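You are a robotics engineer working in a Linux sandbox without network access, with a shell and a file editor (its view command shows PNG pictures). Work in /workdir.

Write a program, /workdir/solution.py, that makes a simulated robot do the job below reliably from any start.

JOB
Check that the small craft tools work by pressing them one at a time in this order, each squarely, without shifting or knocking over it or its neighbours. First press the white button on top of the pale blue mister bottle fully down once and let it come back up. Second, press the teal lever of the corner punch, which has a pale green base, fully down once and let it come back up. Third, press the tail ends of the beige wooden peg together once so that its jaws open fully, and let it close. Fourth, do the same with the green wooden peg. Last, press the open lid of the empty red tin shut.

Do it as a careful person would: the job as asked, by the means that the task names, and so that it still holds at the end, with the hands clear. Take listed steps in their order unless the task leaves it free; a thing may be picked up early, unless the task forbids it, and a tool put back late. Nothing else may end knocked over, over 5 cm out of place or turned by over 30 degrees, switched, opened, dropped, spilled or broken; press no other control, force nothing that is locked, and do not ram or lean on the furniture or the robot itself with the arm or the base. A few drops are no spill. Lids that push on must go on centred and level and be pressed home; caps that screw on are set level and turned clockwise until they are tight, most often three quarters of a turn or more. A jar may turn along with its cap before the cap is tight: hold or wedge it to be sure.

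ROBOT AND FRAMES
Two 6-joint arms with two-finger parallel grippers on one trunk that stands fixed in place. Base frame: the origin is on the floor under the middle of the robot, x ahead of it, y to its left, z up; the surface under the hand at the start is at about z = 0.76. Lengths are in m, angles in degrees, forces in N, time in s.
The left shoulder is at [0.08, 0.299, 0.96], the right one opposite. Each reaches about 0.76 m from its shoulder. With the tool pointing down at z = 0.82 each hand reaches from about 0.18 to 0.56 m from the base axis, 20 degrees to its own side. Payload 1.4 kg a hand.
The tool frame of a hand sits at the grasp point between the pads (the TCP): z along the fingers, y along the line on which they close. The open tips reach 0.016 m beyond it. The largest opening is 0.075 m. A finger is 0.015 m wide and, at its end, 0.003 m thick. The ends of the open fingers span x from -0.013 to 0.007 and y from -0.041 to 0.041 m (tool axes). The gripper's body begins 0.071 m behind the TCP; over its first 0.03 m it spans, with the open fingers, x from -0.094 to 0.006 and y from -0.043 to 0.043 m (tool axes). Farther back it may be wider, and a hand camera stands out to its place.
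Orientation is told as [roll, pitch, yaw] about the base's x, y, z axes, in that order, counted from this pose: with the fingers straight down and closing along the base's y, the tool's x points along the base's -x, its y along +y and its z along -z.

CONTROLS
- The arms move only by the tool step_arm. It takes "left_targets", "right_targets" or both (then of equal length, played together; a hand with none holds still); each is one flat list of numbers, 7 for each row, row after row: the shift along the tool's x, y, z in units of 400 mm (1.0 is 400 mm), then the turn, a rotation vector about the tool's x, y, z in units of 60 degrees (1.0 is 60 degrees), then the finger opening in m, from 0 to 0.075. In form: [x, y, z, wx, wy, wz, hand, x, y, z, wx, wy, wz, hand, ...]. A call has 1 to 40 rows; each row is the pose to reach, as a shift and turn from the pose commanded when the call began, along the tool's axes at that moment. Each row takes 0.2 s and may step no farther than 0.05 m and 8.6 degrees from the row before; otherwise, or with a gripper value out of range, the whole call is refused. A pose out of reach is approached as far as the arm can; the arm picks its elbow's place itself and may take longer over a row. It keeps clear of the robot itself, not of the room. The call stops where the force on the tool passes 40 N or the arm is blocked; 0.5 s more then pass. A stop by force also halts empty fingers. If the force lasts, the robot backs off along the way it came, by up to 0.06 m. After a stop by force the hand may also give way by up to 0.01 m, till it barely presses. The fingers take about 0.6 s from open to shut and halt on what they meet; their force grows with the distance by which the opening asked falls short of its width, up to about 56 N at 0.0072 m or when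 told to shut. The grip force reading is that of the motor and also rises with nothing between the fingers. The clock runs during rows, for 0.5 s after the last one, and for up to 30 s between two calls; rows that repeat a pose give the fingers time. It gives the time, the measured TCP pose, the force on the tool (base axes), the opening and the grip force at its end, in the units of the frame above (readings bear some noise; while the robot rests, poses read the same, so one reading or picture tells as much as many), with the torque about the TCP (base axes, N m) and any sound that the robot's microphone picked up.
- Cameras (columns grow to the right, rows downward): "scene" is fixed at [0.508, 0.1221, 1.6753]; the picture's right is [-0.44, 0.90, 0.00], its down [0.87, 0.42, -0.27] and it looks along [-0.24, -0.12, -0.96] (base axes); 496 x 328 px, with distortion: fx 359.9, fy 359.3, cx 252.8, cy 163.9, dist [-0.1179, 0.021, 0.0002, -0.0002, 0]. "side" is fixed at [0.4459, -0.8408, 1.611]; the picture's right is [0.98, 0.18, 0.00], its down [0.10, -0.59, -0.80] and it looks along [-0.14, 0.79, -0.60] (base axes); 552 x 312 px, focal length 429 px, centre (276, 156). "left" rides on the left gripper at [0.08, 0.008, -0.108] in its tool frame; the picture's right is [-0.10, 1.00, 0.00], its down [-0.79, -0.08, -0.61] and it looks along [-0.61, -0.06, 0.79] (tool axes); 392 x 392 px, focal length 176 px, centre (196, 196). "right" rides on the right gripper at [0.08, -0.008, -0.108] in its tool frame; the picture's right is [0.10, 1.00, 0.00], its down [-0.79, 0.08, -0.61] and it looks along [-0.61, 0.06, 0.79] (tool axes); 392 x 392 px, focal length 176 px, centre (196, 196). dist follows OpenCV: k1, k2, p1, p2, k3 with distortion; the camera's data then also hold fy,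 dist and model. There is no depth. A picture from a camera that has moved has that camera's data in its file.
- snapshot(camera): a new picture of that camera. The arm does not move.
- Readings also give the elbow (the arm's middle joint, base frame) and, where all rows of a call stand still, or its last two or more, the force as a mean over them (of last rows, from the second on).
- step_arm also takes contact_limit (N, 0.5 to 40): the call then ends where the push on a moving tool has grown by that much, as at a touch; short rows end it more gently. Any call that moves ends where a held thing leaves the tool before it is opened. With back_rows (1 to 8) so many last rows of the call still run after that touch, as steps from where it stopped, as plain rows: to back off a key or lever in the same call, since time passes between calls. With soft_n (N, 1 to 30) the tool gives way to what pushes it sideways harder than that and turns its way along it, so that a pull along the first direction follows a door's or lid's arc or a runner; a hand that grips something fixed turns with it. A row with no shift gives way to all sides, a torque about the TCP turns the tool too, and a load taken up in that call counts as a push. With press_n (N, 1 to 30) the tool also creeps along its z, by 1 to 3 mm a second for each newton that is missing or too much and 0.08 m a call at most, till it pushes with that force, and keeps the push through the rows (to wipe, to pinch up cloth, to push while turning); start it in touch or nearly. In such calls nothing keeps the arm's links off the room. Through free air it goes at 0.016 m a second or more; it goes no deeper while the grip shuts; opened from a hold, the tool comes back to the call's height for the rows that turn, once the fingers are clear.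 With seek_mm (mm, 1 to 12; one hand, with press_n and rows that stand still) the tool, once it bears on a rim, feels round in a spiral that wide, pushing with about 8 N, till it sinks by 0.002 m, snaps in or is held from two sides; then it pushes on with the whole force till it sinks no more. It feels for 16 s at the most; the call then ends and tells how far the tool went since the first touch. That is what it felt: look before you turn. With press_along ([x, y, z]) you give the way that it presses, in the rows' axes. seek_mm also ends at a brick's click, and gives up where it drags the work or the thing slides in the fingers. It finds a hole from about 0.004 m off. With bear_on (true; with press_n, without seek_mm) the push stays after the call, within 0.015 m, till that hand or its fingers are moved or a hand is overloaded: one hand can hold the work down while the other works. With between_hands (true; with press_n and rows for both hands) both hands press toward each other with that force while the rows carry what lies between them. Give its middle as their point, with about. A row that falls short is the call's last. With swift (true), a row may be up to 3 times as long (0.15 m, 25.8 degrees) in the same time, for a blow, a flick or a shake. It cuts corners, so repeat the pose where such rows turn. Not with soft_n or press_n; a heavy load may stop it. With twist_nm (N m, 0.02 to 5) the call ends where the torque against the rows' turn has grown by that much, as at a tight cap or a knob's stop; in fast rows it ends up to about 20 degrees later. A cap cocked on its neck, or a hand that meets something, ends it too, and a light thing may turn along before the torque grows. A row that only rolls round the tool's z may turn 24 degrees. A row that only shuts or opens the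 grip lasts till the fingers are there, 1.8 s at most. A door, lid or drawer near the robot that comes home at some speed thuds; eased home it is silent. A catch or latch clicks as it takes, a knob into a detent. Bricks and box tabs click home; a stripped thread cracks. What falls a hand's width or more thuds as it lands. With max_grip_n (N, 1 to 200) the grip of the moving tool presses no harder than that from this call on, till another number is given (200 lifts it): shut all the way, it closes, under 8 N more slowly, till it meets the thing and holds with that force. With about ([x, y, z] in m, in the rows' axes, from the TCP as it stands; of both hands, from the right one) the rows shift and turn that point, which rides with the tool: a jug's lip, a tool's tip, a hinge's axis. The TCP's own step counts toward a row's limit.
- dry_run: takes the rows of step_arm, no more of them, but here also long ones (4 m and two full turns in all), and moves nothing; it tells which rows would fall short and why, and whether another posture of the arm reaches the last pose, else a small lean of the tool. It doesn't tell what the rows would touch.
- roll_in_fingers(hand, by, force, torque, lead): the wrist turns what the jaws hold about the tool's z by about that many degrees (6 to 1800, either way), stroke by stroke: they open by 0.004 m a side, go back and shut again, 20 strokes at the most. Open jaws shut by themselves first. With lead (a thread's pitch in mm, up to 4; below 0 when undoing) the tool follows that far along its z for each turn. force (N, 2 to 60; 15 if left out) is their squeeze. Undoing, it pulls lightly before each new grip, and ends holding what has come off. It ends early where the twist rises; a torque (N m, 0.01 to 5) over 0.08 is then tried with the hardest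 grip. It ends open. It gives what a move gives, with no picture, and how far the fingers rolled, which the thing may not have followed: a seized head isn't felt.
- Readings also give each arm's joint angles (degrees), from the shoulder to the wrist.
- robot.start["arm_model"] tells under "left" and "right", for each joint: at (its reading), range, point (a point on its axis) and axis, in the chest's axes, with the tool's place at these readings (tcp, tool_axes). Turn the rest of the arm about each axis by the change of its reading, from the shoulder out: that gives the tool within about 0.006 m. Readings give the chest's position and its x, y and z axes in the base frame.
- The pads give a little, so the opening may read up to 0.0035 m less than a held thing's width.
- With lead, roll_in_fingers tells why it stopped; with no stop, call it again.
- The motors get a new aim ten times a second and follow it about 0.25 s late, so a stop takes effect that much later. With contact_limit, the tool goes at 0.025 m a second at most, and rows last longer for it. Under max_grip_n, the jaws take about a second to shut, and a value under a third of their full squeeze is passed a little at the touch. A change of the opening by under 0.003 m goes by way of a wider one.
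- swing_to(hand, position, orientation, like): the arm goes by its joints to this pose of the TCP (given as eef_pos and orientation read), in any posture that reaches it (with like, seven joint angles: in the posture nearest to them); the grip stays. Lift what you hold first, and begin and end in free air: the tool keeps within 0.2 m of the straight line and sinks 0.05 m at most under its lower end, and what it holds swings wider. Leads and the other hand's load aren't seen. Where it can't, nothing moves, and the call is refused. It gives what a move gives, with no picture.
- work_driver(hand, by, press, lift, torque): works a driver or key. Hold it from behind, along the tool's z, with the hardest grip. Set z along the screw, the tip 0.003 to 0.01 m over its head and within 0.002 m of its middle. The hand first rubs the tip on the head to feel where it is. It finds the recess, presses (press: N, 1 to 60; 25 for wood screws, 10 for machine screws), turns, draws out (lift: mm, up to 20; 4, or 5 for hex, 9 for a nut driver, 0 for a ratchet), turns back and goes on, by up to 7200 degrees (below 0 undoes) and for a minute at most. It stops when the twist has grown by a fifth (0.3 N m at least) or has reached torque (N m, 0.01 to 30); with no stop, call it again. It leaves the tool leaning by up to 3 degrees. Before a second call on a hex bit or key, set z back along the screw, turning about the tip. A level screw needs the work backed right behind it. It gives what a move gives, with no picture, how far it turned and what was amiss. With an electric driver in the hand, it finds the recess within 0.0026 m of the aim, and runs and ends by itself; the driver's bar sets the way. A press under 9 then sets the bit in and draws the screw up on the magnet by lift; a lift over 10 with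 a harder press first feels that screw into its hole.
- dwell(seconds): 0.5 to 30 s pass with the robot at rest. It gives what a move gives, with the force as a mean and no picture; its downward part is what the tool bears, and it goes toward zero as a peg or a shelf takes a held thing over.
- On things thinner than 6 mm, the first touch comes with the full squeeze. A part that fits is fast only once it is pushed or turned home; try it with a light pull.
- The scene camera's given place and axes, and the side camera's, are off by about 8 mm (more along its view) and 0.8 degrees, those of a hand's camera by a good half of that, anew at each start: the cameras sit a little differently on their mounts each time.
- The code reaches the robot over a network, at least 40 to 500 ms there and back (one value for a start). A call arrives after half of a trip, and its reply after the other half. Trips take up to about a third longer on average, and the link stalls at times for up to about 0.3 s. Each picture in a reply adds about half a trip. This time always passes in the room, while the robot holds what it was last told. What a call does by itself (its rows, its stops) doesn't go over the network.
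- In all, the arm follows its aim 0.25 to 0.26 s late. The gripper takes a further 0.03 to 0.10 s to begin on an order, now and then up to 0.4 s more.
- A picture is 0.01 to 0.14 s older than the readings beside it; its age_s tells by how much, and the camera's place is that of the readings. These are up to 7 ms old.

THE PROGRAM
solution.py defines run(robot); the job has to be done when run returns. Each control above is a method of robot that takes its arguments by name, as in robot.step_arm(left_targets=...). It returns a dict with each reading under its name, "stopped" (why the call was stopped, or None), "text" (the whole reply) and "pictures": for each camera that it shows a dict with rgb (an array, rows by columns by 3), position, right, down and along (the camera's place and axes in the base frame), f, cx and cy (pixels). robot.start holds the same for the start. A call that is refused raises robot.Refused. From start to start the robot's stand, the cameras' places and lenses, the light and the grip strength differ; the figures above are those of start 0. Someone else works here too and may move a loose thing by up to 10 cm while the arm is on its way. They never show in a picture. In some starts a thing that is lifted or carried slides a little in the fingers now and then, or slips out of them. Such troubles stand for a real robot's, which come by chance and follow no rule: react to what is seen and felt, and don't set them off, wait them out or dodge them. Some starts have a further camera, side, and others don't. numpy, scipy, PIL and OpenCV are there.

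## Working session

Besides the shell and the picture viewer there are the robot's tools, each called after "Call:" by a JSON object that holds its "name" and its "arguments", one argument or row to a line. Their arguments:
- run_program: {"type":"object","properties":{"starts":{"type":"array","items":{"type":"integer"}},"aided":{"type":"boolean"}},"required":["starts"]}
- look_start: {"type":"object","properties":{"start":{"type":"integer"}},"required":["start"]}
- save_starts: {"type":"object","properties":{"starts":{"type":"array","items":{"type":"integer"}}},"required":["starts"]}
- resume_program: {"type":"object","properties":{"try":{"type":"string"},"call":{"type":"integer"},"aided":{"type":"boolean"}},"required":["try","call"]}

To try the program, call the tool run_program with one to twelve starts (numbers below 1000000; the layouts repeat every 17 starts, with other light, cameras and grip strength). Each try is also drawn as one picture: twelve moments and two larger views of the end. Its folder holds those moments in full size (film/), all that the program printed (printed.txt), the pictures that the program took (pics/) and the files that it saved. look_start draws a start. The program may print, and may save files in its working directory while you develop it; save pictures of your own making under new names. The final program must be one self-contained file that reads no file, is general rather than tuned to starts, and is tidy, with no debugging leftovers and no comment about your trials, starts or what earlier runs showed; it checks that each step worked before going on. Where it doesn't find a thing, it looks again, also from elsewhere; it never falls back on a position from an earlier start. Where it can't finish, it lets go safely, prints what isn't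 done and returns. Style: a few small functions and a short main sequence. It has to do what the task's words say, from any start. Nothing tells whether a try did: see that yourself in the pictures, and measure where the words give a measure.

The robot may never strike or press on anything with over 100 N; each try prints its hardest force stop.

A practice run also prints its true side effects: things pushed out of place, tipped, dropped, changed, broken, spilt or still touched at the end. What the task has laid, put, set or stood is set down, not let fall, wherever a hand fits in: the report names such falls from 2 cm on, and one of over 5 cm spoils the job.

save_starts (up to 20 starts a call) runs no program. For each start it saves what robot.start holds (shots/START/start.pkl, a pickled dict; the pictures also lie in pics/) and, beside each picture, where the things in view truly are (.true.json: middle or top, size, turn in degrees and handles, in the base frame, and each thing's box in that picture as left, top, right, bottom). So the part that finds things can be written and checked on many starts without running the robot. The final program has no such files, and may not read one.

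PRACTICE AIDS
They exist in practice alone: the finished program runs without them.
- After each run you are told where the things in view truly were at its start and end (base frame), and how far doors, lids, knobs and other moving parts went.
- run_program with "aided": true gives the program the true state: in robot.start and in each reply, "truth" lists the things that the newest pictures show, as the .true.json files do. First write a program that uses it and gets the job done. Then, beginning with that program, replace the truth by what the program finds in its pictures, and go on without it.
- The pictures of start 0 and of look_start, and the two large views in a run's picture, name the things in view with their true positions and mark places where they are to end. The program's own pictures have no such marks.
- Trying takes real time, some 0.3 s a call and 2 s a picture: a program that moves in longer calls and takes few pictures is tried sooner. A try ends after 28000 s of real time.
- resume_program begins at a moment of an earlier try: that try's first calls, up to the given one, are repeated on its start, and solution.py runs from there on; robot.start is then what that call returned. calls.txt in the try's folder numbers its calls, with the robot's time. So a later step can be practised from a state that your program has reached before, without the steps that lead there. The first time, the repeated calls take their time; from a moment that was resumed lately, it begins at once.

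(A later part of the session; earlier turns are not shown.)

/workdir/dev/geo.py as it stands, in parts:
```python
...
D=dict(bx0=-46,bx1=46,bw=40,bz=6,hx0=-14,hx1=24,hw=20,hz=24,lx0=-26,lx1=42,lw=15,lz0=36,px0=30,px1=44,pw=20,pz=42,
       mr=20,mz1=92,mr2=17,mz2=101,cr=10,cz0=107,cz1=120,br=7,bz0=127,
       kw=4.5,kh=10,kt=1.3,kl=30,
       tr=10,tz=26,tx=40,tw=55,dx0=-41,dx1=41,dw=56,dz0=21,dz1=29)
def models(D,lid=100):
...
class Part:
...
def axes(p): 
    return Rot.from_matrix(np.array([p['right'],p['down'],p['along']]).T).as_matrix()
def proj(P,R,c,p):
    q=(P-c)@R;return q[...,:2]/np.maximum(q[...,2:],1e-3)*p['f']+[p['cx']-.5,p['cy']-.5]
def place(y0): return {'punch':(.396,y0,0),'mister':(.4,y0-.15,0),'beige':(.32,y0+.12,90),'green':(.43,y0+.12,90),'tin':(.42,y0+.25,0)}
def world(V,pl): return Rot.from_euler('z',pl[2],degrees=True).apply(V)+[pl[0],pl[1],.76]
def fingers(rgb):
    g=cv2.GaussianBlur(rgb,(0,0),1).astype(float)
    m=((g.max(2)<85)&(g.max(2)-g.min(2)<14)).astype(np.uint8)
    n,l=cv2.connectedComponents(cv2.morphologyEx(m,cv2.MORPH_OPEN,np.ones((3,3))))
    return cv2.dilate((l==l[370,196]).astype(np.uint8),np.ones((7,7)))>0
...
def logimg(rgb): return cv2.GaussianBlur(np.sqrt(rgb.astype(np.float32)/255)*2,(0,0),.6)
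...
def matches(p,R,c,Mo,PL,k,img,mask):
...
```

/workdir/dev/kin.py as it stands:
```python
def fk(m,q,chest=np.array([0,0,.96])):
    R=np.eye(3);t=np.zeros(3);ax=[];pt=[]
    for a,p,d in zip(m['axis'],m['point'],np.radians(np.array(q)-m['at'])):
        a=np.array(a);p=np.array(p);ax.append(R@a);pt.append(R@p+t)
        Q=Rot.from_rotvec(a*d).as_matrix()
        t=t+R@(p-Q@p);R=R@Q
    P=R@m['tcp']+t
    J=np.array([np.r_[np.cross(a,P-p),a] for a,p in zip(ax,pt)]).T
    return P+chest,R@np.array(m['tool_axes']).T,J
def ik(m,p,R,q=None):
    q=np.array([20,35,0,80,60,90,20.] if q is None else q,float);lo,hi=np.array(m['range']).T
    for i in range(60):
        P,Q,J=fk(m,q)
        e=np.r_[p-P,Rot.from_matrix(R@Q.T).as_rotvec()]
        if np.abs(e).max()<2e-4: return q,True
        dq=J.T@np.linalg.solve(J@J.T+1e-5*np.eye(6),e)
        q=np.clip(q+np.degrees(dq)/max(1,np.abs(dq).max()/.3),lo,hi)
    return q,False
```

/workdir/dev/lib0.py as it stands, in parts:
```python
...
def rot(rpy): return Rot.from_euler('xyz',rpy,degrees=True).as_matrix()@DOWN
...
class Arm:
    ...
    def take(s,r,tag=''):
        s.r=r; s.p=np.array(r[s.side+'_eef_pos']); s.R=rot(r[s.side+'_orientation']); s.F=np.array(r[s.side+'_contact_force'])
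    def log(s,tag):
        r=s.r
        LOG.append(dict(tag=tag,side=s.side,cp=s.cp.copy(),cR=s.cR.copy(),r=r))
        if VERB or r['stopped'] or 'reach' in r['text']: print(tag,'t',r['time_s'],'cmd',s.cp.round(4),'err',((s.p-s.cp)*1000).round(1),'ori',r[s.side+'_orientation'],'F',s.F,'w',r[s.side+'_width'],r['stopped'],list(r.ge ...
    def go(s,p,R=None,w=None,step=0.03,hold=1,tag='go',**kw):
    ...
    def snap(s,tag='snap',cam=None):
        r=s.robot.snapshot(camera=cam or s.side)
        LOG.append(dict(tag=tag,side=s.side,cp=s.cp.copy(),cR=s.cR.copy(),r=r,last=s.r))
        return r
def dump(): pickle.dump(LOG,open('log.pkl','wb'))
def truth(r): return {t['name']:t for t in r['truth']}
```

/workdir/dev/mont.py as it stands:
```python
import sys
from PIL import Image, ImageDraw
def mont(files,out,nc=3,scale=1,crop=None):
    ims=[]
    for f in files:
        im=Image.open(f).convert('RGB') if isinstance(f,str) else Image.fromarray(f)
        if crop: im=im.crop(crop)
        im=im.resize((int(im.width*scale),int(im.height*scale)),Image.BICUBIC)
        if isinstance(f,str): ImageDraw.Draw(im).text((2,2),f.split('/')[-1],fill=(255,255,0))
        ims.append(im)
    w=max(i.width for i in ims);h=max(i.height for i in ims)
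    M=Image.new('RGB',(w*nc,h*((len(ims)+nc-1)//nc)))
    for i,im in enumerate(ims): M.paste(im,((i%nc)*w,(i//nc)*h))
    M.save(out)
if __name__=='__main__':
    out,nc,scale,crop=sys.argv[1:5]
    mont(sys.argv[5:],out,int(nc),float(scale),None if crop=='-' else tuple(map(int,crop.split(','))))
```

View /tmp/a.png

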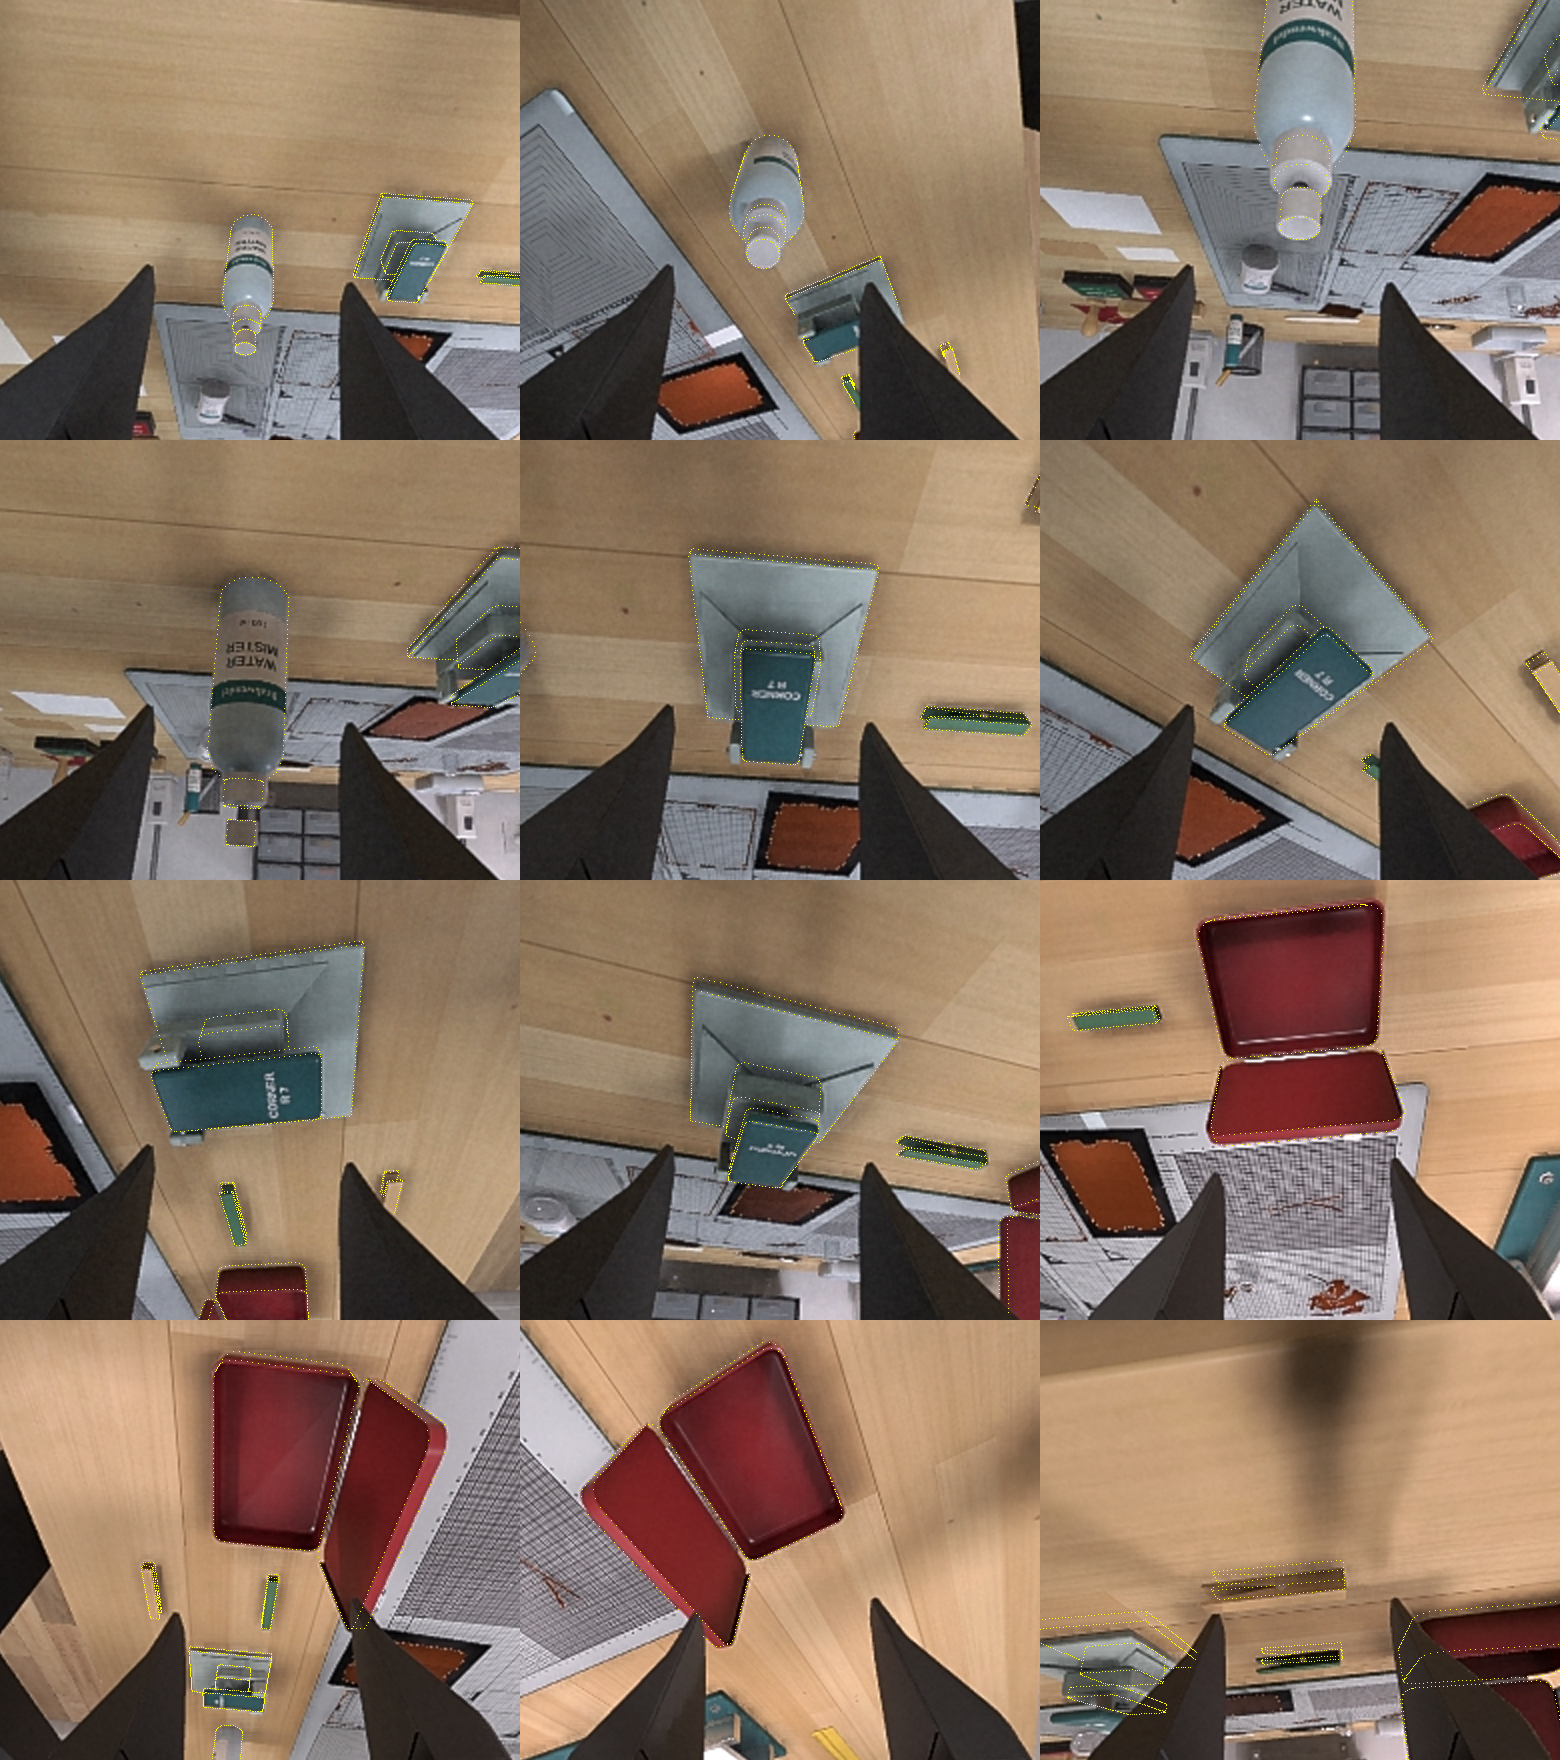

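```bash
cd /workdir; cat > dev/fit2.py <<'E'
from geo import *
from mont import mont
L=[e for e in pickle.load(open('../runs/004_start0/log.pkl','rb')) if 'last' in e]
X=pickle.load(open('cams004.pkl','rb'))
idx=[i for i in range(23) if i!=12]
X[18]=X[17].copy();X[21]=X[20].copy();X[22]=X[20].copy()
X=[X[i] for i in idx];L=[L[i] for i in idx]
PL=place(0)
free=[k for k in D if k not in('px0','px1','pw','pz','bx0','bx1','bw','mr','tx','tw','tz')]
pics=[e['r']['pictures'][e['side']] for e in L];tcps=[np.array(e['last'][e['side']+'_eef_pos']) for e in L]
imgs=[logimg(p['rgb']) for p in pics];masks=[fingers(p['rgb']) for p in pics]
def cam(i,x):
    E=Rot.from_rotvec(x[:3]).as_matrix();p=pics[i];return E@axes(p),tcps[i]+E@(p['position']-tcps[i])+x[3:]
d=np.array([D[k] for k in free],float);d0=d.copy();K=np.zeros(3)
for k in (5,4,3,2,2,1.5,1.5,1.5):
    DD={**D,**dict(zip(free,d))};Mo={n:[Part(V) for V in ps] for n,ps in models(DD).items()}
    pp=lambda K:dict(f=176+K[0],cx=196+K[1],cy=196+K[2])
    M=[matches(pp(K),*cam(i,X[i]),Mo,PL,k,imgs[i],masks[i]) for i in range(len(L))]
    def verts(d): return {n:world(np.vstack(ps),PL[n]) for n,ps in models({**D,**dict(zip(free,d))}).items()}
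    def ri(i,x,V,K): 
        R,c=cam(i,x);return np.concatenate([((proj(V[n][I]*(1-t)+V[n][J]*t,R,c,pp(K))-tg)*nr).sum(1)*w for n,I,J,t,tg,nr,w,_ in M[i]])
    V=verts(d);Vd=[verts(d+.01*e) for e in np.eye(len(d))];N=len(d)+3+6*len(L);H=np.zeros((N,N));g=np.zeros(N);allr=[]
    for i in range(len(L)):
        r=ri(i,X[i],V,K);Jm=np.zeros((len(r),N))
        for j in range(len(d)): Jm[:,j]=(ri(i,X[i],Vd[j],K)-r)/.01
        for j in range(3): Jm[:,len(d)+j]=(ri(i,X[i],V,K+.01*np.eye(3)[j])-r)/.01
        for j in range(6): Jm[:,len(d)+3+6*i+j]=(ri(i,X[i]+1e-6*np.eye(6)[j],V,K)-r)/1e-6
        w=1/(1+(r/(k/4))**2);H+=Jm.T@(Jm*w[:,None]);g+=Jm.T@(r*w);allr.append(r)
    H+=np.diag(np.r_[np.ones(len(d))*1,[1,1e4,1e4],np.ones(6*len(L))*10]);s=-np.linalg.solve(H,g)
    d+=s[:len(d)];K+=s[len(d):len(d)+3];X=[x+s[len(d)+3+6*i:][:6] for i,x in enumerate(X)]
    print(k,np.median(abs(np.concatenate(allr))),K)
print({k:round(float(v),1) for k,v in zip(free,d)})
for e,x,t in zip(L,X,tcps): print(e['tag'],e['side'],t,e['last'][e['side']+'_orientation'],'rot',np.degrees(x[:3]),'sh',x[3:]*1000)
pickle.dump((idx,X),open('cams004b.pkl','wb'))
E
cd dev; python3 fit2.py
cat > e3.py <<'E'
def swing(A,p,rpy):
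    A.take(A.robot.swing_to(hand=A.side,position=list(p),orientation=list(rpy)));A.cp=np.array(p,float);A.cR=rot(rpy);A.log('swing')
def run(robot):
    R=Arm(robot,'right'); L=Arm(robot,'left')
    try:
        swing(R,[0.28,-0.10,0.90],[0,0,0]);swing(L,[0.28,0.16,0.92],[0,0,0])
        R.go([0.28,0.0,0.87],w=0.0)
        L.go([0.28,0.12,0.89],rot([0,-45,-80]));L.snap('finger')
        L.go([0.28,0.06,0.875],rot([0,-50,-85]));L.snap('finger')
        L.go([0.28,0.035,0.87],rot([0,-50,-85]));L.snap('finger')
        L.go([0.28,0.16,0.92]);L.go([0.28,0.42,0.98],rot([0,0,0]))
        R.go([0.28,-0.3,0.9]);R.go([0.42,-0.3,0.82]);R.go([0.42,-0.3,0.80]);R.snap('table')
        for k in range(40):
            R.go(R.cp-[0,0,0.002],tag='down')
            if k%5==4: R.snap('table')
            if R.F[2]>25: break
        R.snap('table')
        while R.cp[2]<0.81: R.go(R.cp+[0,0,0.004],tag='up')
        R.snap('table')
        for ax in range(3):
            for sg in (1,-1):
                for k in range(8): R.go(R.cp+np.eye(3)[ax]*sg*0.0015,tag='ax%d'%ax)
    finally: dump()
E
cat lib0.py kin.py e3.py > ../solution.py
```

```text
5 0.49999999999652683 [-0.4 -0.   0. ]
4 0.4999999999931082 [-0.54 -0.    0.  ]
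3 0.4999999998646966 [-0.69 -0.    0.  ]
2 0.24999999999935285 [-0.74 -0.    0.  ]
2 0.24999999999927072 [-0.79 -0.    0.  ]
1.5 0.24999999999891986 [-0.84 -0.    0.01]
1.5 0.24999999999884592 [-0.82 -0.    0.01]
1.5 0.24999999999881586 [-0.78 -0.    0.01]
{'bz': 5.3, 'hx0': -13.1, 'hx1': 23.8, 'hw': 20.5, 'hz': 24.6, 'lx0': -25.9, 'lx1': 40.9, 'lw': 14.5, 'lz0': 37.1, 'mz1': 92.6, 'mr2': 15.9, 'mz2': 100.0, 'cr': 11.7, 'cz0': 104.0, 'cz1': 118.7, 'br': 7.8, 'bz0': 127.0, 'kw': 4.6, 'kh': 9.9, 'kt': 0.0, 'kl': 30.0, 'tr': 9.4, 'dx0': -41.2, 'dx1': 40.7, 'dw': 56.1, 'dz0': 21.8, 'dz1': 28.7}
mister right [ 0.3  -0.15  0.96] [-0.1, -9.5, 0.1] rot [-0.12  0.21 -1.69] sh [ 1.23  5.59 -6.51]
mister right [ 0.4  -0.15  0.94] [-0.1, -10.5, 0.0] rot [-0.14  0.8  -1.74] sh [ 2.68  5.57 -5.78]
mister right [ 0.4  -0.14  0.93] [-0.2, -0.2, 59.4] rot [-0.64  0.31 -1.9 ] sh [-3.12  4.08 -8.18]
mister right [ 0.4  -0.16  0.93] [-0.6, 0.1, -59.4] rot [-0.21 -0.11 -1.37] sh [ 5.25  0.63 -6.45]
mister right [ 0.41 -0.15  0.93] [-0.1, -34.3, -0.3] rot [ 0.64  1.79 -0.91] sh [ 7.64  3.99 -7.09]
mister right [ 0.34 -0.15  0.93] [-0.1, -39.3, 0.1] rot [ 0.44  0.81 -1.72] sh [ 4.22  4.17 -4.18]
mister right [ 0.34 -0.15  0.86] [0.5, -40.1, -0.6] rot [ 0.6   0.79 -1.63] sh [ 3.85  5.19 -4.7 ]
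punch right [ 0.33 -0.    0.86] [0.2, -10.8, 0.0] rot [-0.2   0.47 -1.69] sh [ 4.9   1.99 -8.18]
punch right [ 0.39 -0.    0.84] [0.0, -10.7, -0.1] rot [-0.72  0.3  -1.66] sh [ 2.61  4.22 -8.23]
punch right [ 0.4  -0.    0.84] [-0.3, -10.3, 39.4] rot [-0.53  0.03 -1.71] sh [-0.71  3.56 -9.81]
punch right [0.4  0.02 0.84] [-0.5, -10.0, 79.4] rot [-1.18  0.03 -2.01] sh [-4.44  0.77 -8.14]
punch right [ 0.37 -0.    0.83] [-0.6, -33.9, 10.7] rot [ 0.2   0.59 -1.36] sh [ 4.92  3.06 -7.72]
tin left [0.36 0.25 0.95] [-0.3, -9.7, 0.2] rot [-0.26  2.92  0.27] sh [-12.73  -0.9    2.5 ]
tin left [0.47 0.25 0.93] [0.2, -5.8, 0.2] rot [1.83 2.76 0.82] sh [-13.14  -7.18   6.8 ]
tin left [0.42 0.23 0.92] [-0.5, -9.6, -79.5] rot [0.69 2.68 0.43] sh [-4.99 12.94  2.72]
tin left [0.42 0.27 0.92] [0.0, -9.6, 69.4] rot [-1.09  2.68 -0.06] sh [ -4.35 -12.41   3.25]
tin left [0.36 0.25 0.92] [0.3, -19.5, 0.3] rot [-0.05  3.13 -0.07] sh [-12.34   0.29  -1.89]
tin left [0.36 0.25 0.83] [-0.4, -30.3, 0.3] rot [-0.33  2.89 -0.05] sh [-11.73   0.85  -3.08]
beige left [0.32 0.12 0.86] [-0.3, -5.8, 0.2] rot [1.24 3.07 0.19] sh [-8.21  6.36  3.48]
beige left [0.34 0.12 0.8 ] [0.1, -5.3, 0.3] rot [ 1.09  3.02 -0.08] sh [-9.62  5.2   3.81]
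beige left [0.32 0.12 0.8 ] [0.1, -19.1, -0.2] rot [ 0.63  4.19 -0.17] sh [-10.41   7.57   4.73]
beige left [0.32 0.12 0.79] [0.1, -34.5, 0.0] rot [0.85 2.56 0.19] sh [-11.     6.01   3.41]
```

Call:
{"name": "run_program", "arguments": {
  "starts": [0],
  "aided": true
}}

```text
start 0: the program ran to its end; ended at 178 s after 133 calls; force stops 0; side effects: none; picture: runs/005_start0/film.png
truly, at the start (base frame, m): mister button middle [0.4, -0.15, 0.893], slid to -0.0 (shut 0.0, open 0.006); corner punch lever middle [0.404, 0.0, 0.799], turned to -0.0 degrees (shut 0.0, open 11.0); beige clip jaw middle [0.32, 0.125, 0.768], turned to -0.0 degrees (shut 0.0, open 12.0); green clip jaw middle [0.43, 0.125, 0.768], turned to -0.0 degrees (shut 0.0, open 12.0); clip tin lid middle [0.471, 0.25, 0.829], turned to 100.0 degrees (shut 0.0, open 115.0); corner punch middle [0.396, 0.0, 0.781], turned -90.0 degrees; water mister middle [0.4, -0.15, 0.82], turned -90.0 degrees; clip tin middle [0.42, 0.25, 0.773], turned -90.0 degrees; beige wooden clip middle [0.32, 0.12, 0.762], turned -90.0 degrees; green wooden clip middle [0.43, 0.12, 0.762], turned -90.0 degrees; long copper strip middle [0.624, 0.238, 0.765], turned 100.0 degrees; short copper strip middle [0.63, 0.262, 0.766], turned 68.0 degrees; copper spacer panel middle [0.587, 0.045, 0.766], turned -93.0 degrees; black card panel middle [0.587, 0.047, 0.765], turned -94.0 degrees; copper art deco frame middle [0.596, -0.054, 0.765], turned -95.0 degrees
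truly, at the end (base frame, m): mister button middle [0.4, -0.15, 0.893], slid to -0.0 (shut 0.0, open 0.006); corner punch lever middle [0.404, 0.0, 0.799], turned to -0.0 degrees (shut 0.0, open 11.0); beige clip jaw middle [0.32, 0.125, 0.768], turned to -0.0 degrees (shut 0.0, open 12.0); green clip jaw middle [0.43, 0.125, 0.768], turned to -0.0 degrees (shut 0.0, open 12.0); clip tin lid middle [0.471, 0.25, 0.829], turned to 100.0 degrees (shut 0.0, open 115.0); water mister middle [0.4, -0.15, 0.82], turned -90.0 degrees; white background panel middle [0.615, -0.35, 0.76], turned -92.0 degrees; cream card base middle [0.575, -0.505, 0.76], turned -88.0 degrees; cream greeting label middle [0.705, -0.335, 0.76], turned -87.0 degrees; craft glue bottle middle [0.708, -0.195, 0.78], turned -99.0 degrees; clip tin middle [0.42, 0.25, 0.773], turned -90.0 degrees; corner punch middle [0.396, 0.0, 0.781], turned -90.0 degrees; copper art deco frame middle [0.596, -0.054, 0.765], turned -95.0 degrees; kraft gift tag middle [0.705, -0.435, 0.76], turned -94.0 degrees; beige wooden clip middle [0.32, 0.12, 0.762], turned -90.0 degrees; tweezer leg middle [0.768, -0.168, 0.771], turned to -0.0 degrees (shut 0.0, open 4.0)
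truly, parts that move: mister button slides from 0 (shut) to 6 (open) mm: -0 at the start, -0 to -0 on the way, -0 at the end; corner punch lever turns from 0 (shut) to 11 (open) degrees: -0 at the start, -0 to -0 on the way, -0 at the end; beige clip jaw turns from 0 (shut) to 12 (open) degrees: -0 at the start, -0 to -0 on the way, -0 at the end; green clip jaw turns from 0 (shut) to 12 (open) degrees: -0 at the start, -0 to -0 on the way, -0 at the end; clip tin lid turns from 0 (shut) to 115 (open) degrees: 100 at the start, 100 to 100 on the way, 100 at the end; tweezer leg turns from 0 (shut) to 4 (open) degrees: -0 at the start, -0 to -0 on the way, -0 at the end
```

```bash
cd /workdir; cat > /tmp/t.py <<'E'
np.set_printoptions(suppress=True,precision=2,linewidth=200)
m=pickle.load(open('shots/0/start.pkl','rb'))['arm_model']['right']
L=pickle.load(open('runs/005_start0/log.pkl','rb'))
J6=[0,1,3,4,5,6]
f=lambda a,p=1:' '.join(f'{v:5.{p}f}' for v in a)
n=0
for e in L:
    if e['tag'] in('down','up','ax0','ax1','ax2'):
        n+=1
        if e['tag'] in ('down','up') and n%2: continue
        r=e['r'];q=np.array(r['right_joint angles']);qc,ok=ik(m,e['cp'],e['cR'],q);qm,_=ik(m,np.array(r['right_eef_pos']),rot(r['right_orientation']),q)
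        print(e['tag'],'c',f((e['cp']-[.42,-.3,.76])*1000),'|p',f((np.array(r['right_eef_pos'])-[.42,-.3,.76])*1000),'|F',f(r['right_contact_force']),'|dq',f((qm-qc)[J6[:5]]))
print(q)
E
cat dev/lib0.py dev/kin.py /tmp/t.py | python3 - ; F=($(ls runs/005_start0/pics/*.png | grep -v 000_)); python3 dev/mont.py /tmp/a.png 3 2 66,40,326,300 ${F[@]:0:3}
```

```text
down c   0.0   0.0  36.0 |p   2.8  -1.7  41.2 |F  -0.3  -0.1   2.2 |dq  -0.1  -0.6  -0.5   0.4   0.4
down c   0.0   0.0  32.0 |p   2.2  -1.3  37.3 |F   0.3  -0.3   2.1 |dq  -0.0  -0.6  -0.4   0.5   0.4
down c   0.0   0.0  28.0 |p   3.0  -1.3  32.8 |F  -0.2  -0.1   1.1 |dq  -0.0  -0.5  -0.6   0.4   0.4
down c   0.0   0.0  24.0 |p   2.4  -1.1  29.1 |F  -1.1   0.2   1.0 |dq   0.0  -0.7  -0.3   0.4   0.4
down c   0.0   0.0  20.0 |p   2.2  -1.5  25.3 |F  -0.7  -0.2   1.7 |dq  -0.0  -0.6  -0.4   0.5   0.4
down c   0.0   0.0  16.0 |p   2.7  -1.5  21.4 |F  -0.8   0.5   1.5 |dq  -0.0  -0.7  -0.4   0.4   0.4
down c   0.0   0.0  12.0 |p   2.5  -1.2  16.7 |F  -0.7   0.1   2.2 |dq   0.0  -0.5  -0.4   0.4   0.4
down c   0.0   0.0   8.0 |p   2.9  -0.9  15.4 |F  -1.8   0.7   3.9 |dq   0.0  -0.9  -0.5   0.8   0.4
down c   0.0   0.0   4.0 |p   2.9  -1.4  15.2 |F  -1.2  -0.4   5.0 |dq  -0.0  -1.4  -0.7   1.4   0.4
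down c   0.0   0.0   0.0 |p   2.9  -1.3  15.0 |F  -2.7   1.0   6.3 |dq  -0.0  -1.9  -0.8   2.1   0.4
down c   0.0   0.0  -4.0 |p   2.8  -1.1  14.8 |F  -1.8   0.1   9.2 |dq   0.0  -2.4  -0.9   2.7   0.4
down c   0.0   0.0  -8.0 |p   2.8  -1.4  14.5 |F  -3.7  -0.2  11.2 |dq  -0.0  -2.9  -1.0   3.3   0.4
down c   0.0   0.0 -12.0 |p   2.8  -1.0  14.4 |F  -2.7  -0.1  13.2 |dq   0.0  -3.4  -1.1   3.9   0.4
down c   0.0   0.0 -16.0 |p   3.0  -1.2  13.9 |F  -3.2  -0.4  15.1 |dq   0.0  -3.6  -1.6   4.9   0.4
down c   0.0   0.0 -20.0 |p   3.0  -1.2  13.7 |F  -3.4   0.0  17.2 |dq   0.0  -4.2  -1.7   5.5   0.4
down c   0.0   0.0 -24.0 |p   2.8  -1.3  13.4 |F  -4.2  -0.2  18.8 |dq  -0.0  -4.6  -1.8   6.2   0.3
down c   0.0   0.0 -28.0 |p   2.9  -1.3  13.2 |F  -4.4  -0.1  22.4 |dq  -0.0  -5.0  -2.1   7.2   0.3
down c   0.0   0.0 -32.0 |p   3.0  -1.5  13.0 |F  -2.5   0.0  22.0 |dq  -0.1  -5.5  -2.3   7.9   0.3
down c   0.0   0.0 -36.0 |p   3.1  -1.6  12.8 |F  -4.7   1.2  24.4 |dq  -0.1  -6.0  -2.4   8.5   0.3
up c   0.0   0.0 -34.0 |p   3.1  -1.4  12.9 |F  -3.6  -0.6  24.0 |dq  -0.1  -5.6  -2.5   8.4   0.3
up c   0.0   0.0 -26.0 |p   3.2  -1.3  13.5 |F  -0.7  -0.7  19.1 |dq  -0.0  -4.5  -2.5   7.2   0.3
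up c   0.0   0.0 -18.0 |p   3.2  -1.4  13.9 |F   0.6   0.5  15.6 |dq  -0.1  -3.5  -2.4   6.1   0.3
up c   0.0   0.0 -10.0 |p   3.2  -1.1  14.5 |F   2.4   0.5  12.7 |dq  -0.0  -2.5  -2.1   4.7   0.3
up c   0.0   0.0  -2.0 |p   3.1  -1.4  15.0 |F   3.4  -0.4   9.1 |dq  -0.1  -1.7  -1.6   3.2   0.3
up c   0.0   0.0   6.0 |p   3.2  -0.9  15.0 |F   4.1   0.3   4.3 |dq   0.0  -0.6  -1.4   1.9   0.3
up c   0.0   0.0  14.0 |p   3.1  -0.8  15.5 |F   4.5  -0.3   1.4 |dq   0.0   0.3  -1.0   0.6   0.3
up c   0.0   0.0  22.0 |p  -0.2  -1.1  16.8 |F   3.8   0.4  -1.8 |dq  -0.0   1.0  -0.4  -0.2   0.3
up c   0.0   0.0  30.0 |p  -2.3  -1.4  24.2 |F   2.5  -0.6  -1.5 |dq  -0.1   1.0   0.0  -0.2   0.3
up c   0.0   0.0  38.0 |p  -4.2  -1.3  30.9 |F   1.1  -0.3  -1.1 |dq  -0.0   1.0   0.4  -0.3   0.3
up c   0.0   0.0  46.0 |p  -3.5  -1.8  39.4 |F   3.3  -0.5  -3.0 |dq  -0.1   1.0   0.1  -0.1   0.3
ax0 c   1.5   0.0  50.0 |p  -2.3  -1.1  44.3 |F   1.3  -0.4  -2.0 |dq  -0.1   0.8   0.4  -0.1   0.2
ax0 c   3.0   0.0  50.0 |p   0.2  -1.2  46.2 |F  -1.0   0.4  -2.5 |dq  -0.1   0.4   0.4  -0.2   0.2
ax0 c   4.5   0.0  50.0 |p   2.0  -1.2  46.9 |F  -1.9   0.4  -1.8 |dq  -0.1   0.2   0.5  -0.3   0.2
ax0 c   6.0   0.0  50.0 |p   4.6  -0.9  48.9 |F  -2.8  -0.4  -0.1 |dq  -0.0  -0.2   0.6  -0.4   0.2
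ax0 c   7.5   0.0  50.0 |p   7.7  -0.9  51.5 |F  -3.7  -0.7   0.4 |dq  -0.0  -0.4   0.2  -0.1   0.2
ax0 c   9.0   0.0  50.0 |p   9.0  -0.8  51.8 |F  -4.4  -0.1   0.3 |dq  -0.0  -0.5   0.4  -0.3   0.2
ax0 c  10.5   0.0  50.0 |p  11.1  -1.2  52.2 |F  -4.1  -0.9   0.0 |dq  -0.1  -0.5   0.2  -0.1   0.2
ax0 c  12.0   0.0  50.0 |p  12.3  -1.5  52.8 |F  -4.4  -0.4  -0.2 |dq  -0.1  -0.6   0.2  -0.0   0.2
ax0 c  10.5   0.0  50.0 |p  12.5  -1.5  52.8 |F  -0.5   0.6   1.3 |dq  -0.1  -0.2  -0.3   0.2   0.2
ax0 c   9.0   0.0  50.0 |p  11.7  -1.6  52.4 |F   1.7  -0.5   1.5 |dq  -0.1   0.0  -0.7   0.4   0.2
ax0 c   7.5   0.0  50.0 |p   8.3  -1.2  49.7 |F   2.1   0.8  -0.2 |dq  -0.1   0.3  -0.4   0.2   0.2
ax0 c   6.0   0.0  50.0 |p   6.2  -1.1  48.6 |F   3.6   0.0  -0.6 |dq  -0.1   0.5  -0.5   0.4   0.2
ax0 c   4.5   0.0  50.0 |p   2.8  -1.1  46.6 |F   3.7  -0.3  -1.9 |dq  -0.1   0.9  -0.5   0.6   0.2
ax0 c   3.0   0.0  50.0 |p   1.7  -0.9  45.3 |F   4.7   0.9  -0.5 |dq  -0.0   1.1  -0.6   0.4   0.2
ax0 c   1.5   0.0  50.0 |p   0.3  -0.8  45.5 |F   4.8   0.3  -1.3 |dq  -0.0   1.1  -0.6   0.5   0.2
ax0 c   0.0   0.0  50.0 |p  -1.2  -0.9  46.7 |F   4.6  -0.8  -0.6 |dq  -0.0   1.0  -0.7   0.7   0.2
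ax1 c   0.0   1.5  50.0 |p  -1.5  -0.4  46.5 |F   4.3  -0.6  -1.0 |dq  -0.2   0.8  -0.3   0.3   0.2
ax1 c   0.0   3.0  50.0 |p  -1.6   0.1  46.6 |F   3.1   0.0  -1.1 |dq  -0.3   0.8  -0.3   0.3   0.2
ax1 c   0.0   4.5  50.0 |p  -1.3   1.3  46.6 |F   3.4  -0.2  -1.1 |dq  -0.3   0.7  -0.2   0.2   0.2
ax1 c   0.0   6.0  50.0 |p  -1.4   2.5  46.6 |F   2.9  -0.4  -2.5 |dq  -0.4   0.7  -0.2   0.2   0.2
ax1 c   0.0   7.5  50.0 |p  -1.2   4.7  46.6 |F   4.1  -1.1  -0.6 |dq  -0.3   0.7  -0.2   0.2   0.2
ax1 c   0.0   9.0  50.0 |p  -1.3   6.2  46.6 |F   2.1  -0.6  -0.6 |dq  -0.3   0.7  -0.2   0.2   0.2
ax1 c   0.0  10.5  50.0 |p  -1.4   7.1  46.6 |F   2.9  -0.4  -0.3 |dq  -0.4   0.7  -0.2   0.2   0.2
ax1 c   0.0  12.0  50.0 |p  -1.5   8.4  46.6 |F   2.4  -1.0  -0.6 |dq  -0.4   0.7  -0.2   0.2   0.2
ax1 c   0.0  10.5  50.0 |p  -1.5   8.2  46.7 |F   2.1  -1.1  -1.2 |dq  -0.2   0.7  -0.2   0.2   0.2
ax1 c   0.0   9.0  50.0 |p  -1.4   7.8  46.7 |F   1.6   0.3  -1.1 |dq  -0.1   0.7  -0.2   0.2   0.2
ax1 c   0.0   7.5  50.0 |p  -1.1   6.9  46.5 |F   3.5   1.3  -1.6 |dq  -0.0   0.8  -0.3   0.2   0.2
ax1 c   0.0   6.0  50.0 |p  -2.0   6.5  46.4 |F   0.5   0.8  -1.4 |dq   0.2   0.7  -0.1   0.2   0.2
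ax1 c   0.0   4.5  50.0 |p  -1.8   4.9  46.5 |F   1.6   1.3  -1.4 |dq   0.1   0.7  -0.1   0.1   0.2
ax1 c   0.0   3.0  50.0 |p  -1.8   3.7  46.2 |F   2.7   0.0  -0.8 |dq   0.2   0.7  -0.1   0.1   0.2
ax1 c   0.0   1.5  50.0 |p  -1.9   2.8  46.4 |F   0.4   1.4  -0.6 |dq   0.3   0.6  -0.0   0.1   0.2
ax1 c   0.0   0.0  50.0 |p  -1.8   0.6  46.5 |F   1.2   1.5  -1.5 |dq   0.2   0.6  -0.1   0.1   0.2
ax2 c   0.0   0.0  51.5 |p  -2.0   0.7  46.9 |F   2.8   0.2  -1.5 |dq   0.2   0.7   0.1  -0.1   0.2
ax2 c   0.0   0.0  53.0 |p  -2.1   0.7  47.5 |F   1.5   0.6  -1.7 |dq   0.2   0.8   0.2  -0.3   0.2
ax2 c   0.0   0.0  54.5 |p  -3.4   0.5  48.2 |F   0.7   0.6  -1.8 |dq   0.2   1.0   0.2  -0.0   0.2
ax2 c   0.0   0.0  56.0 |p  -3.1   0.5  49.1 |F   0.2   1.6  -1.7 |dq   0.2   1.1   0.1  -0.1   0.2
ax2 c   0.0   0.0  57.5 |p  -3.7   0.6  51.2 |F   0.9   0.0  -1.3 |dq   0.2   0.9   0.3  -0.1   0.2
ax2 c   0.0   0.0  59.0 |p  -3.1   0.5  52.5 |F   0.7   0.6  -2.3 |dq   0.2   1.1   0.1  -0.0   0.2
ax2 c   0.0   0.0  60.5 |p  -3.3   0.3  53.9 |F   0.4   0.0  -1.9 |dq   0.1   1.0   0.2  -0.1   0.2
ax2 c   0.0   0.0  62.0 |p  -2.4   0.3  55.6 |F   1.6   0.3  -2.1 |dq   0.1   1.1  -0.0  -0.1   0.2
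ax2 c   0.0   0.0  60.5 |p  -2.3   0.3  55.5 |F   1.3   1.6  -0.1 |dq   0.1   1.0  -0.2   0.2   0.2
ax2 c   0.0   0.0  59.0 |p  -2.0   0.2  55.5 |F   2.3   0.9  -1.3 |dq   0.1   0.9  -0.4   0.5   0.2
ax2 c   0.0   0.0  57.5 |p  -1.0   0.4  55.0 |F   1.3  -0.1  -1.4 |dq   0.1   0.7  -0.4   0.4   0.2
ax2 c   0.0   0.0  56.0 |p  -0.1   0.4  54.7 |F   2.2   0.5   0.4 |dq   0.1   0.6  -0.5   0.5   0.2
ax2 c   0.0   0.0  54.5 |p  -0.3   0.3  53.8 |F   2.6   0.7  -0.9 |dq   0.1   0.4  -0.4   0.4   0.2
ax2 c   0.0   0.0  53.0 |p  -0.5   0.2  52.8 |F   2.1   0.5   1.2 |dq   0.1   0.2  -0.2   0.3   0.2
ax2 c   0.0   0.0  51.5 |p  -0.2   0.2  52.7 |F   0.1   0.1   1.0 |dq   0.1   0.0  -0.3   0.5   0.2
ax2 c   0.0   0.0  50.0 |p   1.4   0.3  52.2 |F   0.8   0.3   1.6 |dq   0.1  -0.1  -0.4   0.3   0.2
[ 0.1 37.6  0.  93.6 48.6 90.2  0.1]
```

View /tmp/a.png

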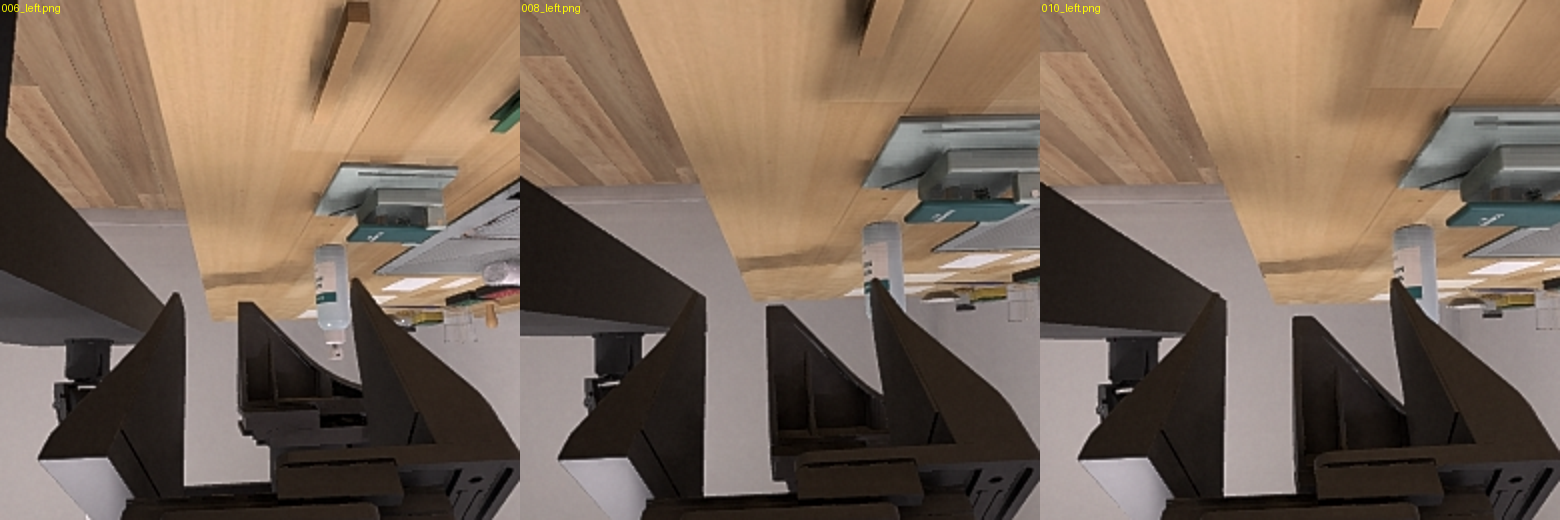

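```bash
cd /workdir/dev; cat > e4.py <<'E'
TIP=np.array([0.002,0,0.016])
def swing(A,p,rpy):
    A.take(A.robot.swing_to(hand=A.side,position=list(p),orientation=list(rpy)));A.cp=np.array(p,float);A.cR=rot(rpy);A.log('swing')
def tip(A): return A.p+A.R@TIP
def to(A,p,R=None,**k):
    R=A.cR if R is None else R
    A.go(np.array(p)-R@TIP,R,**k)
def press(A,name,P,R,fmax,high):
    P=np.array(P)
    to(A,[*P[:2],high],R,w=0.0);to(A,P+[0,0,.015]);A.snap(name)
    for k in range(50):
        e=P-tip(A);e[2]=0
        A.go(A.cp+(e*.7 if tip(A)[2]>P[2]+.003 else 0)-[0,0,.0025],tag='dn_'+name)
        if k==7: A.snap(name)
        if A.F[2]>fmax or A.r['stopped']: break
    A.snap(name)
    A.go([*A.cp[:2],P[2]+.04],step=.005);A.snap(name)
    A.go([*A.cp[:2],high+.016])
def run(robot):
    R=Arm(robot,'right'); L=Arm(robot,'left')
    T=truth(robot.start);y0=T['corner punch']['centre'][1]
    try:
        swing(R,[0.28,-0.2,0.97],[0,0,0]);swing(L,[0.28,0.35,0.97],[0,0,0])
        press(R,'mister',[.4,y0-.15,.899],rot([0,0,0]),20,.93)
        press(R,'punch',[.38,y0,.802],rot([0,-3,0]),33,.90)
        to(R,[.28,-.1,.95]);to(R,[.28,-.35,.95])
        press(L,'beige',[.32,y0+.12-.024,.77],rot([0,0,0]),18,.90)
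        press(L,'green',[.43,y0+.12-.024,.77],rot([0,0,0]),18,.90)
        to(L,[.50,y0+.25,.90],rot([0,-10,0]));to(L,[.50,y0+.25,.85]);L.snap('tin')
        for a in list(range(105,-1,-7)):
            t=np.radians(a);to(L,[.463-.068*np.cos(t)+.005*np.sin(t),y0+.25,.787+.068*np.sin(t)],tag='dn_tin',step=.005)
            if a%21==0: L.snap('tin')
        for k in range(20):
            L.go(L.cp-[0,0,.0025],tag='dn_tin')
            if L.F[2]>15: break
        L.snap('tin');to(L,[.42,y0+.25,.88]);L.snap('tin')
    finally: dump()
E
cat lib0.py kin.py e4.py > ../solution.py
```

```text
(no output)
```

Call:
{"name": "run_program", "arguments": {
  "starts": [0],
  "aided": true
}}

```text
start 0: the program ran to its end; ended at 276 s after 199 calls; force stops 0; side effects: none; picture: runs/006_start0/film.png
truly, at the start (base frame, m): mister button middle [0.4, -0.15, 0.893], slid to -0.0 (shut 0.0, open 0.006); corner punch lever middle [0.404, 0.0, 0.799], turned to -0.0 degrees (shut 0.0, open 11.0); beige clip jaw middle [0.32, 0.125, 0.768], turned to -0.0 degrees (shut 0.0, open 12.0); green clip jaw middle [0.43, 0.125, 0.768], turned to -0.0 degrees (shut 0.0, open 12.0); clip tin lid middle [0.471, 0.25, 0.829], turned to 100.0 degrees (shut 0.0, open 115.0); corner punch middle [0.396, 0.0, 0.781], turned -90.0 degrees; water mister middle [0.4, -0.15, 0.82], turned -90.0 degrees; clip tin middle [0.42, 0.25, 0.773], turned -90.0 degrees; beige wooden clip middle [0.32, 0.12, 0.762], turned -90.0 degrees; green wooden clip middle [0.43, 0.12, 0.762], turned -90.0 degrees; long copper strip middle [0.624, 0.238, 0.765], turned 100.0 degrees; short copper strip middle [0.63, 0.262, 0.766], turned 68.0 degrees; copper spacer panel middle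 [0.587, 0.045, 0.766], turned -93.0 degrees; black card panel middle [0.587, 0.047, 0.765], turned -94.0 degrees; copper art deco frame middle [0.596, -0.054, 0.765], turned -95.0 degrees
truly, at the end (base frame, m): mister button middle [0.4, -0.149, 0.893], slid to -0.0 (shut 0.0, open 0.006); corner punch lever middle [0.406, 0.002, 0.799], turned to -0.0 degrees (shut 0.0, open 11.0); beige clip jaw middle [0.319, 0.125, 0.768], turned to -0.0 degrees (shut 0.0, open 12.0); green clip jaw middle [0.431, 0.123, 0.768], turned to -0.0 degrees (shut 0.0, open 12.0); clip tin lid middle [0.42, 0.25, 0.788], turned to -0.0 degrees (shut 0.0, open 115.0); clip tin middle [0.42, 0.25, 0.773], turned -90.0 degrees; green wooden clip middle [0.431, 0.118, 0.762], turned -90.0 degrees; beige wooden clip middle [0.319, 0.12, 0.762], turned -90.0 degrees; long copper strip middle [0.624, 0.238, 0.765], turned 100.0 degrees; short copper strip middle [0.63, 0.262, 0.766], turned 68.0 degrees; corner punch middle [0.398, 0.002, 0.781], turned -90.0 degrees; water mister middle [0.4, -0.149, 0.82], turned -90.0 degrees; black card panel middle [0.587, 0.047, 0.765], turned -94.0 degrees; copper spacer panel middle [0.587, 0.045, 0.766], turned -93.0 degrees; clear glue cap middle [0.727, 0.161, 0.781], turned -90.0 degrees; glass craft mat middle [0.691, 0.047, 0.762], turned -90.0 degrees
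truly, parts that move: mister button slides from 0 (shut) to 6 (open) mm: -0 at the start, -0 to 6 on the way, -0 at the end; corner punch lever turns from 0 (shut) to 11 (open) degrees: -0 at the start, -0 to 11 on the way, -0 at the end; beige clip jaw turns from 0 (shut) to 12 (open) degrees: -0 at the start, -0 to 11.5 on the way, -0 at the end; green clip jaw turns from 0 (shut) to 12 (open) degrees: -0 at the start, -0 to 11.5 on the way, -0 at the end; clip tin lid turns from 0 (shut) to 115 (open) degrees: 100 at the start, -0 to 100 on the way, -0 at the end
```

```bash
cd /workdir; cat > dev/plot.py <<'E'
import numpy as np, cv2
COL=[(200,0,0),(0,140,0),(0,0,220),(200,120,0),(150,0,150),(0,150,150),(0,0,0)]
def plot(series,title='',w=380,h=280,xr=None,yr=None):
    im=np.full((h,w,3),255,np.uint8)
    X=np.concatenate([np.array(s[0],float) for s in series]);Y=np.concatenate([np.array(s[1],float) for s in series])
    x0,x1=xr or (X.min(),X.max()+1e-9);y0,y1=yr or (Y.min(),Y.max()+1e-9)
    f=lambda x,y:(int(35+(x-x0)/(x1-x0)*(w-45)),int(h-20-(y-y0)/(y1-y0)*(h-40)))
    def ticks(a,b):
        s=10**np.floor(np.log10((b-a)/5));s*=[k for k in(1,2,5,10) if (b-a)/(s*k)<=10][0];return np.arange(np.ceil(a/s)*s,b,s)
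    for t in ticks(x0,x1): cv2.line(im,f(t,y0),f(t,y1),(225,225,225));cv2.putText(im,'%g'%t,(f(t,y0)[0]-8,h-6),0,.35,(0,0,0))
    for t in ticks(y0,y1): cv2.line(im,f(x0,t),f(x1,t),(225,225,225));cv2.putText(im,'%g'%t,(2,f(x0,t)[1]+4),0,.35,(0,0,0))
    for i,s in enumerate(series):
        pts=np.array([f(x,y) for x,y in zip(s[0],s[1])]);cv2.polylines(im,[pts],False,COL[i%7],1,cv2.LINE_AA)
        for p in pts: cv2.circle(im,tuple(p),1,COL[i%7],-1)
    cv2.putText(im,title,(40,13),0,.42,(0,0,0));return im
E
cat > /tmp/t.py <<'E'
import sys;sys.path.insert(0,'dev')
from plot import plot
from mont import mont
L=pickle.load(open('runs/006_start0/log.pkl','rb'));a=[];b=[];c=[]
for n,P in(('mister',[.4,-.15,.899]),('punch',[.38,0,.802]),('beige',[.32,.096,.77]),('tin',[.395,.25,.789])):
    E=[e for e in L if e['tag']=='dn_'+n][(11 if n=='tin' else 0):];s=E[0]['side']
    TIP=np.array([0.002,0,0.016])
    C=(np.array([e['cp']+e['cR']@TIP for e in E])-P)*1000;T=(np.array([e['r'][s+'_eef_pos']+rot(e['r'][s+'_orientation'])@TIP for e in E])-P)*1000;F=np.array([e['r'][s+'_contact_force'] for e in E]);O=np.array([e['r'][s+'_orientation'] for e in E])
    a.append(plot([(-C[:,2],T[:,i]) for i in range(3)],n+' tip xyz (rgb) vs cmd depth'));b.append(plot([(-C[:,2],F[:,i]) for i in range(3)]+[(-C[:,2],O[:,i]) for i in range(2)],'force xyz, roll, pitch'))
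mont(a+b,'/tmp/a.png',4)
E
cat dev/lib0.py /tmp/t.py | python3 - ; F=($(ls runs/006_start0/pics/*.png | grep -v 000_)); python3 dev/mont.py /tmp/b.png 4 2.6 130,120,270,215 ${F[@]:0:16}
```

```text
(no output)
```

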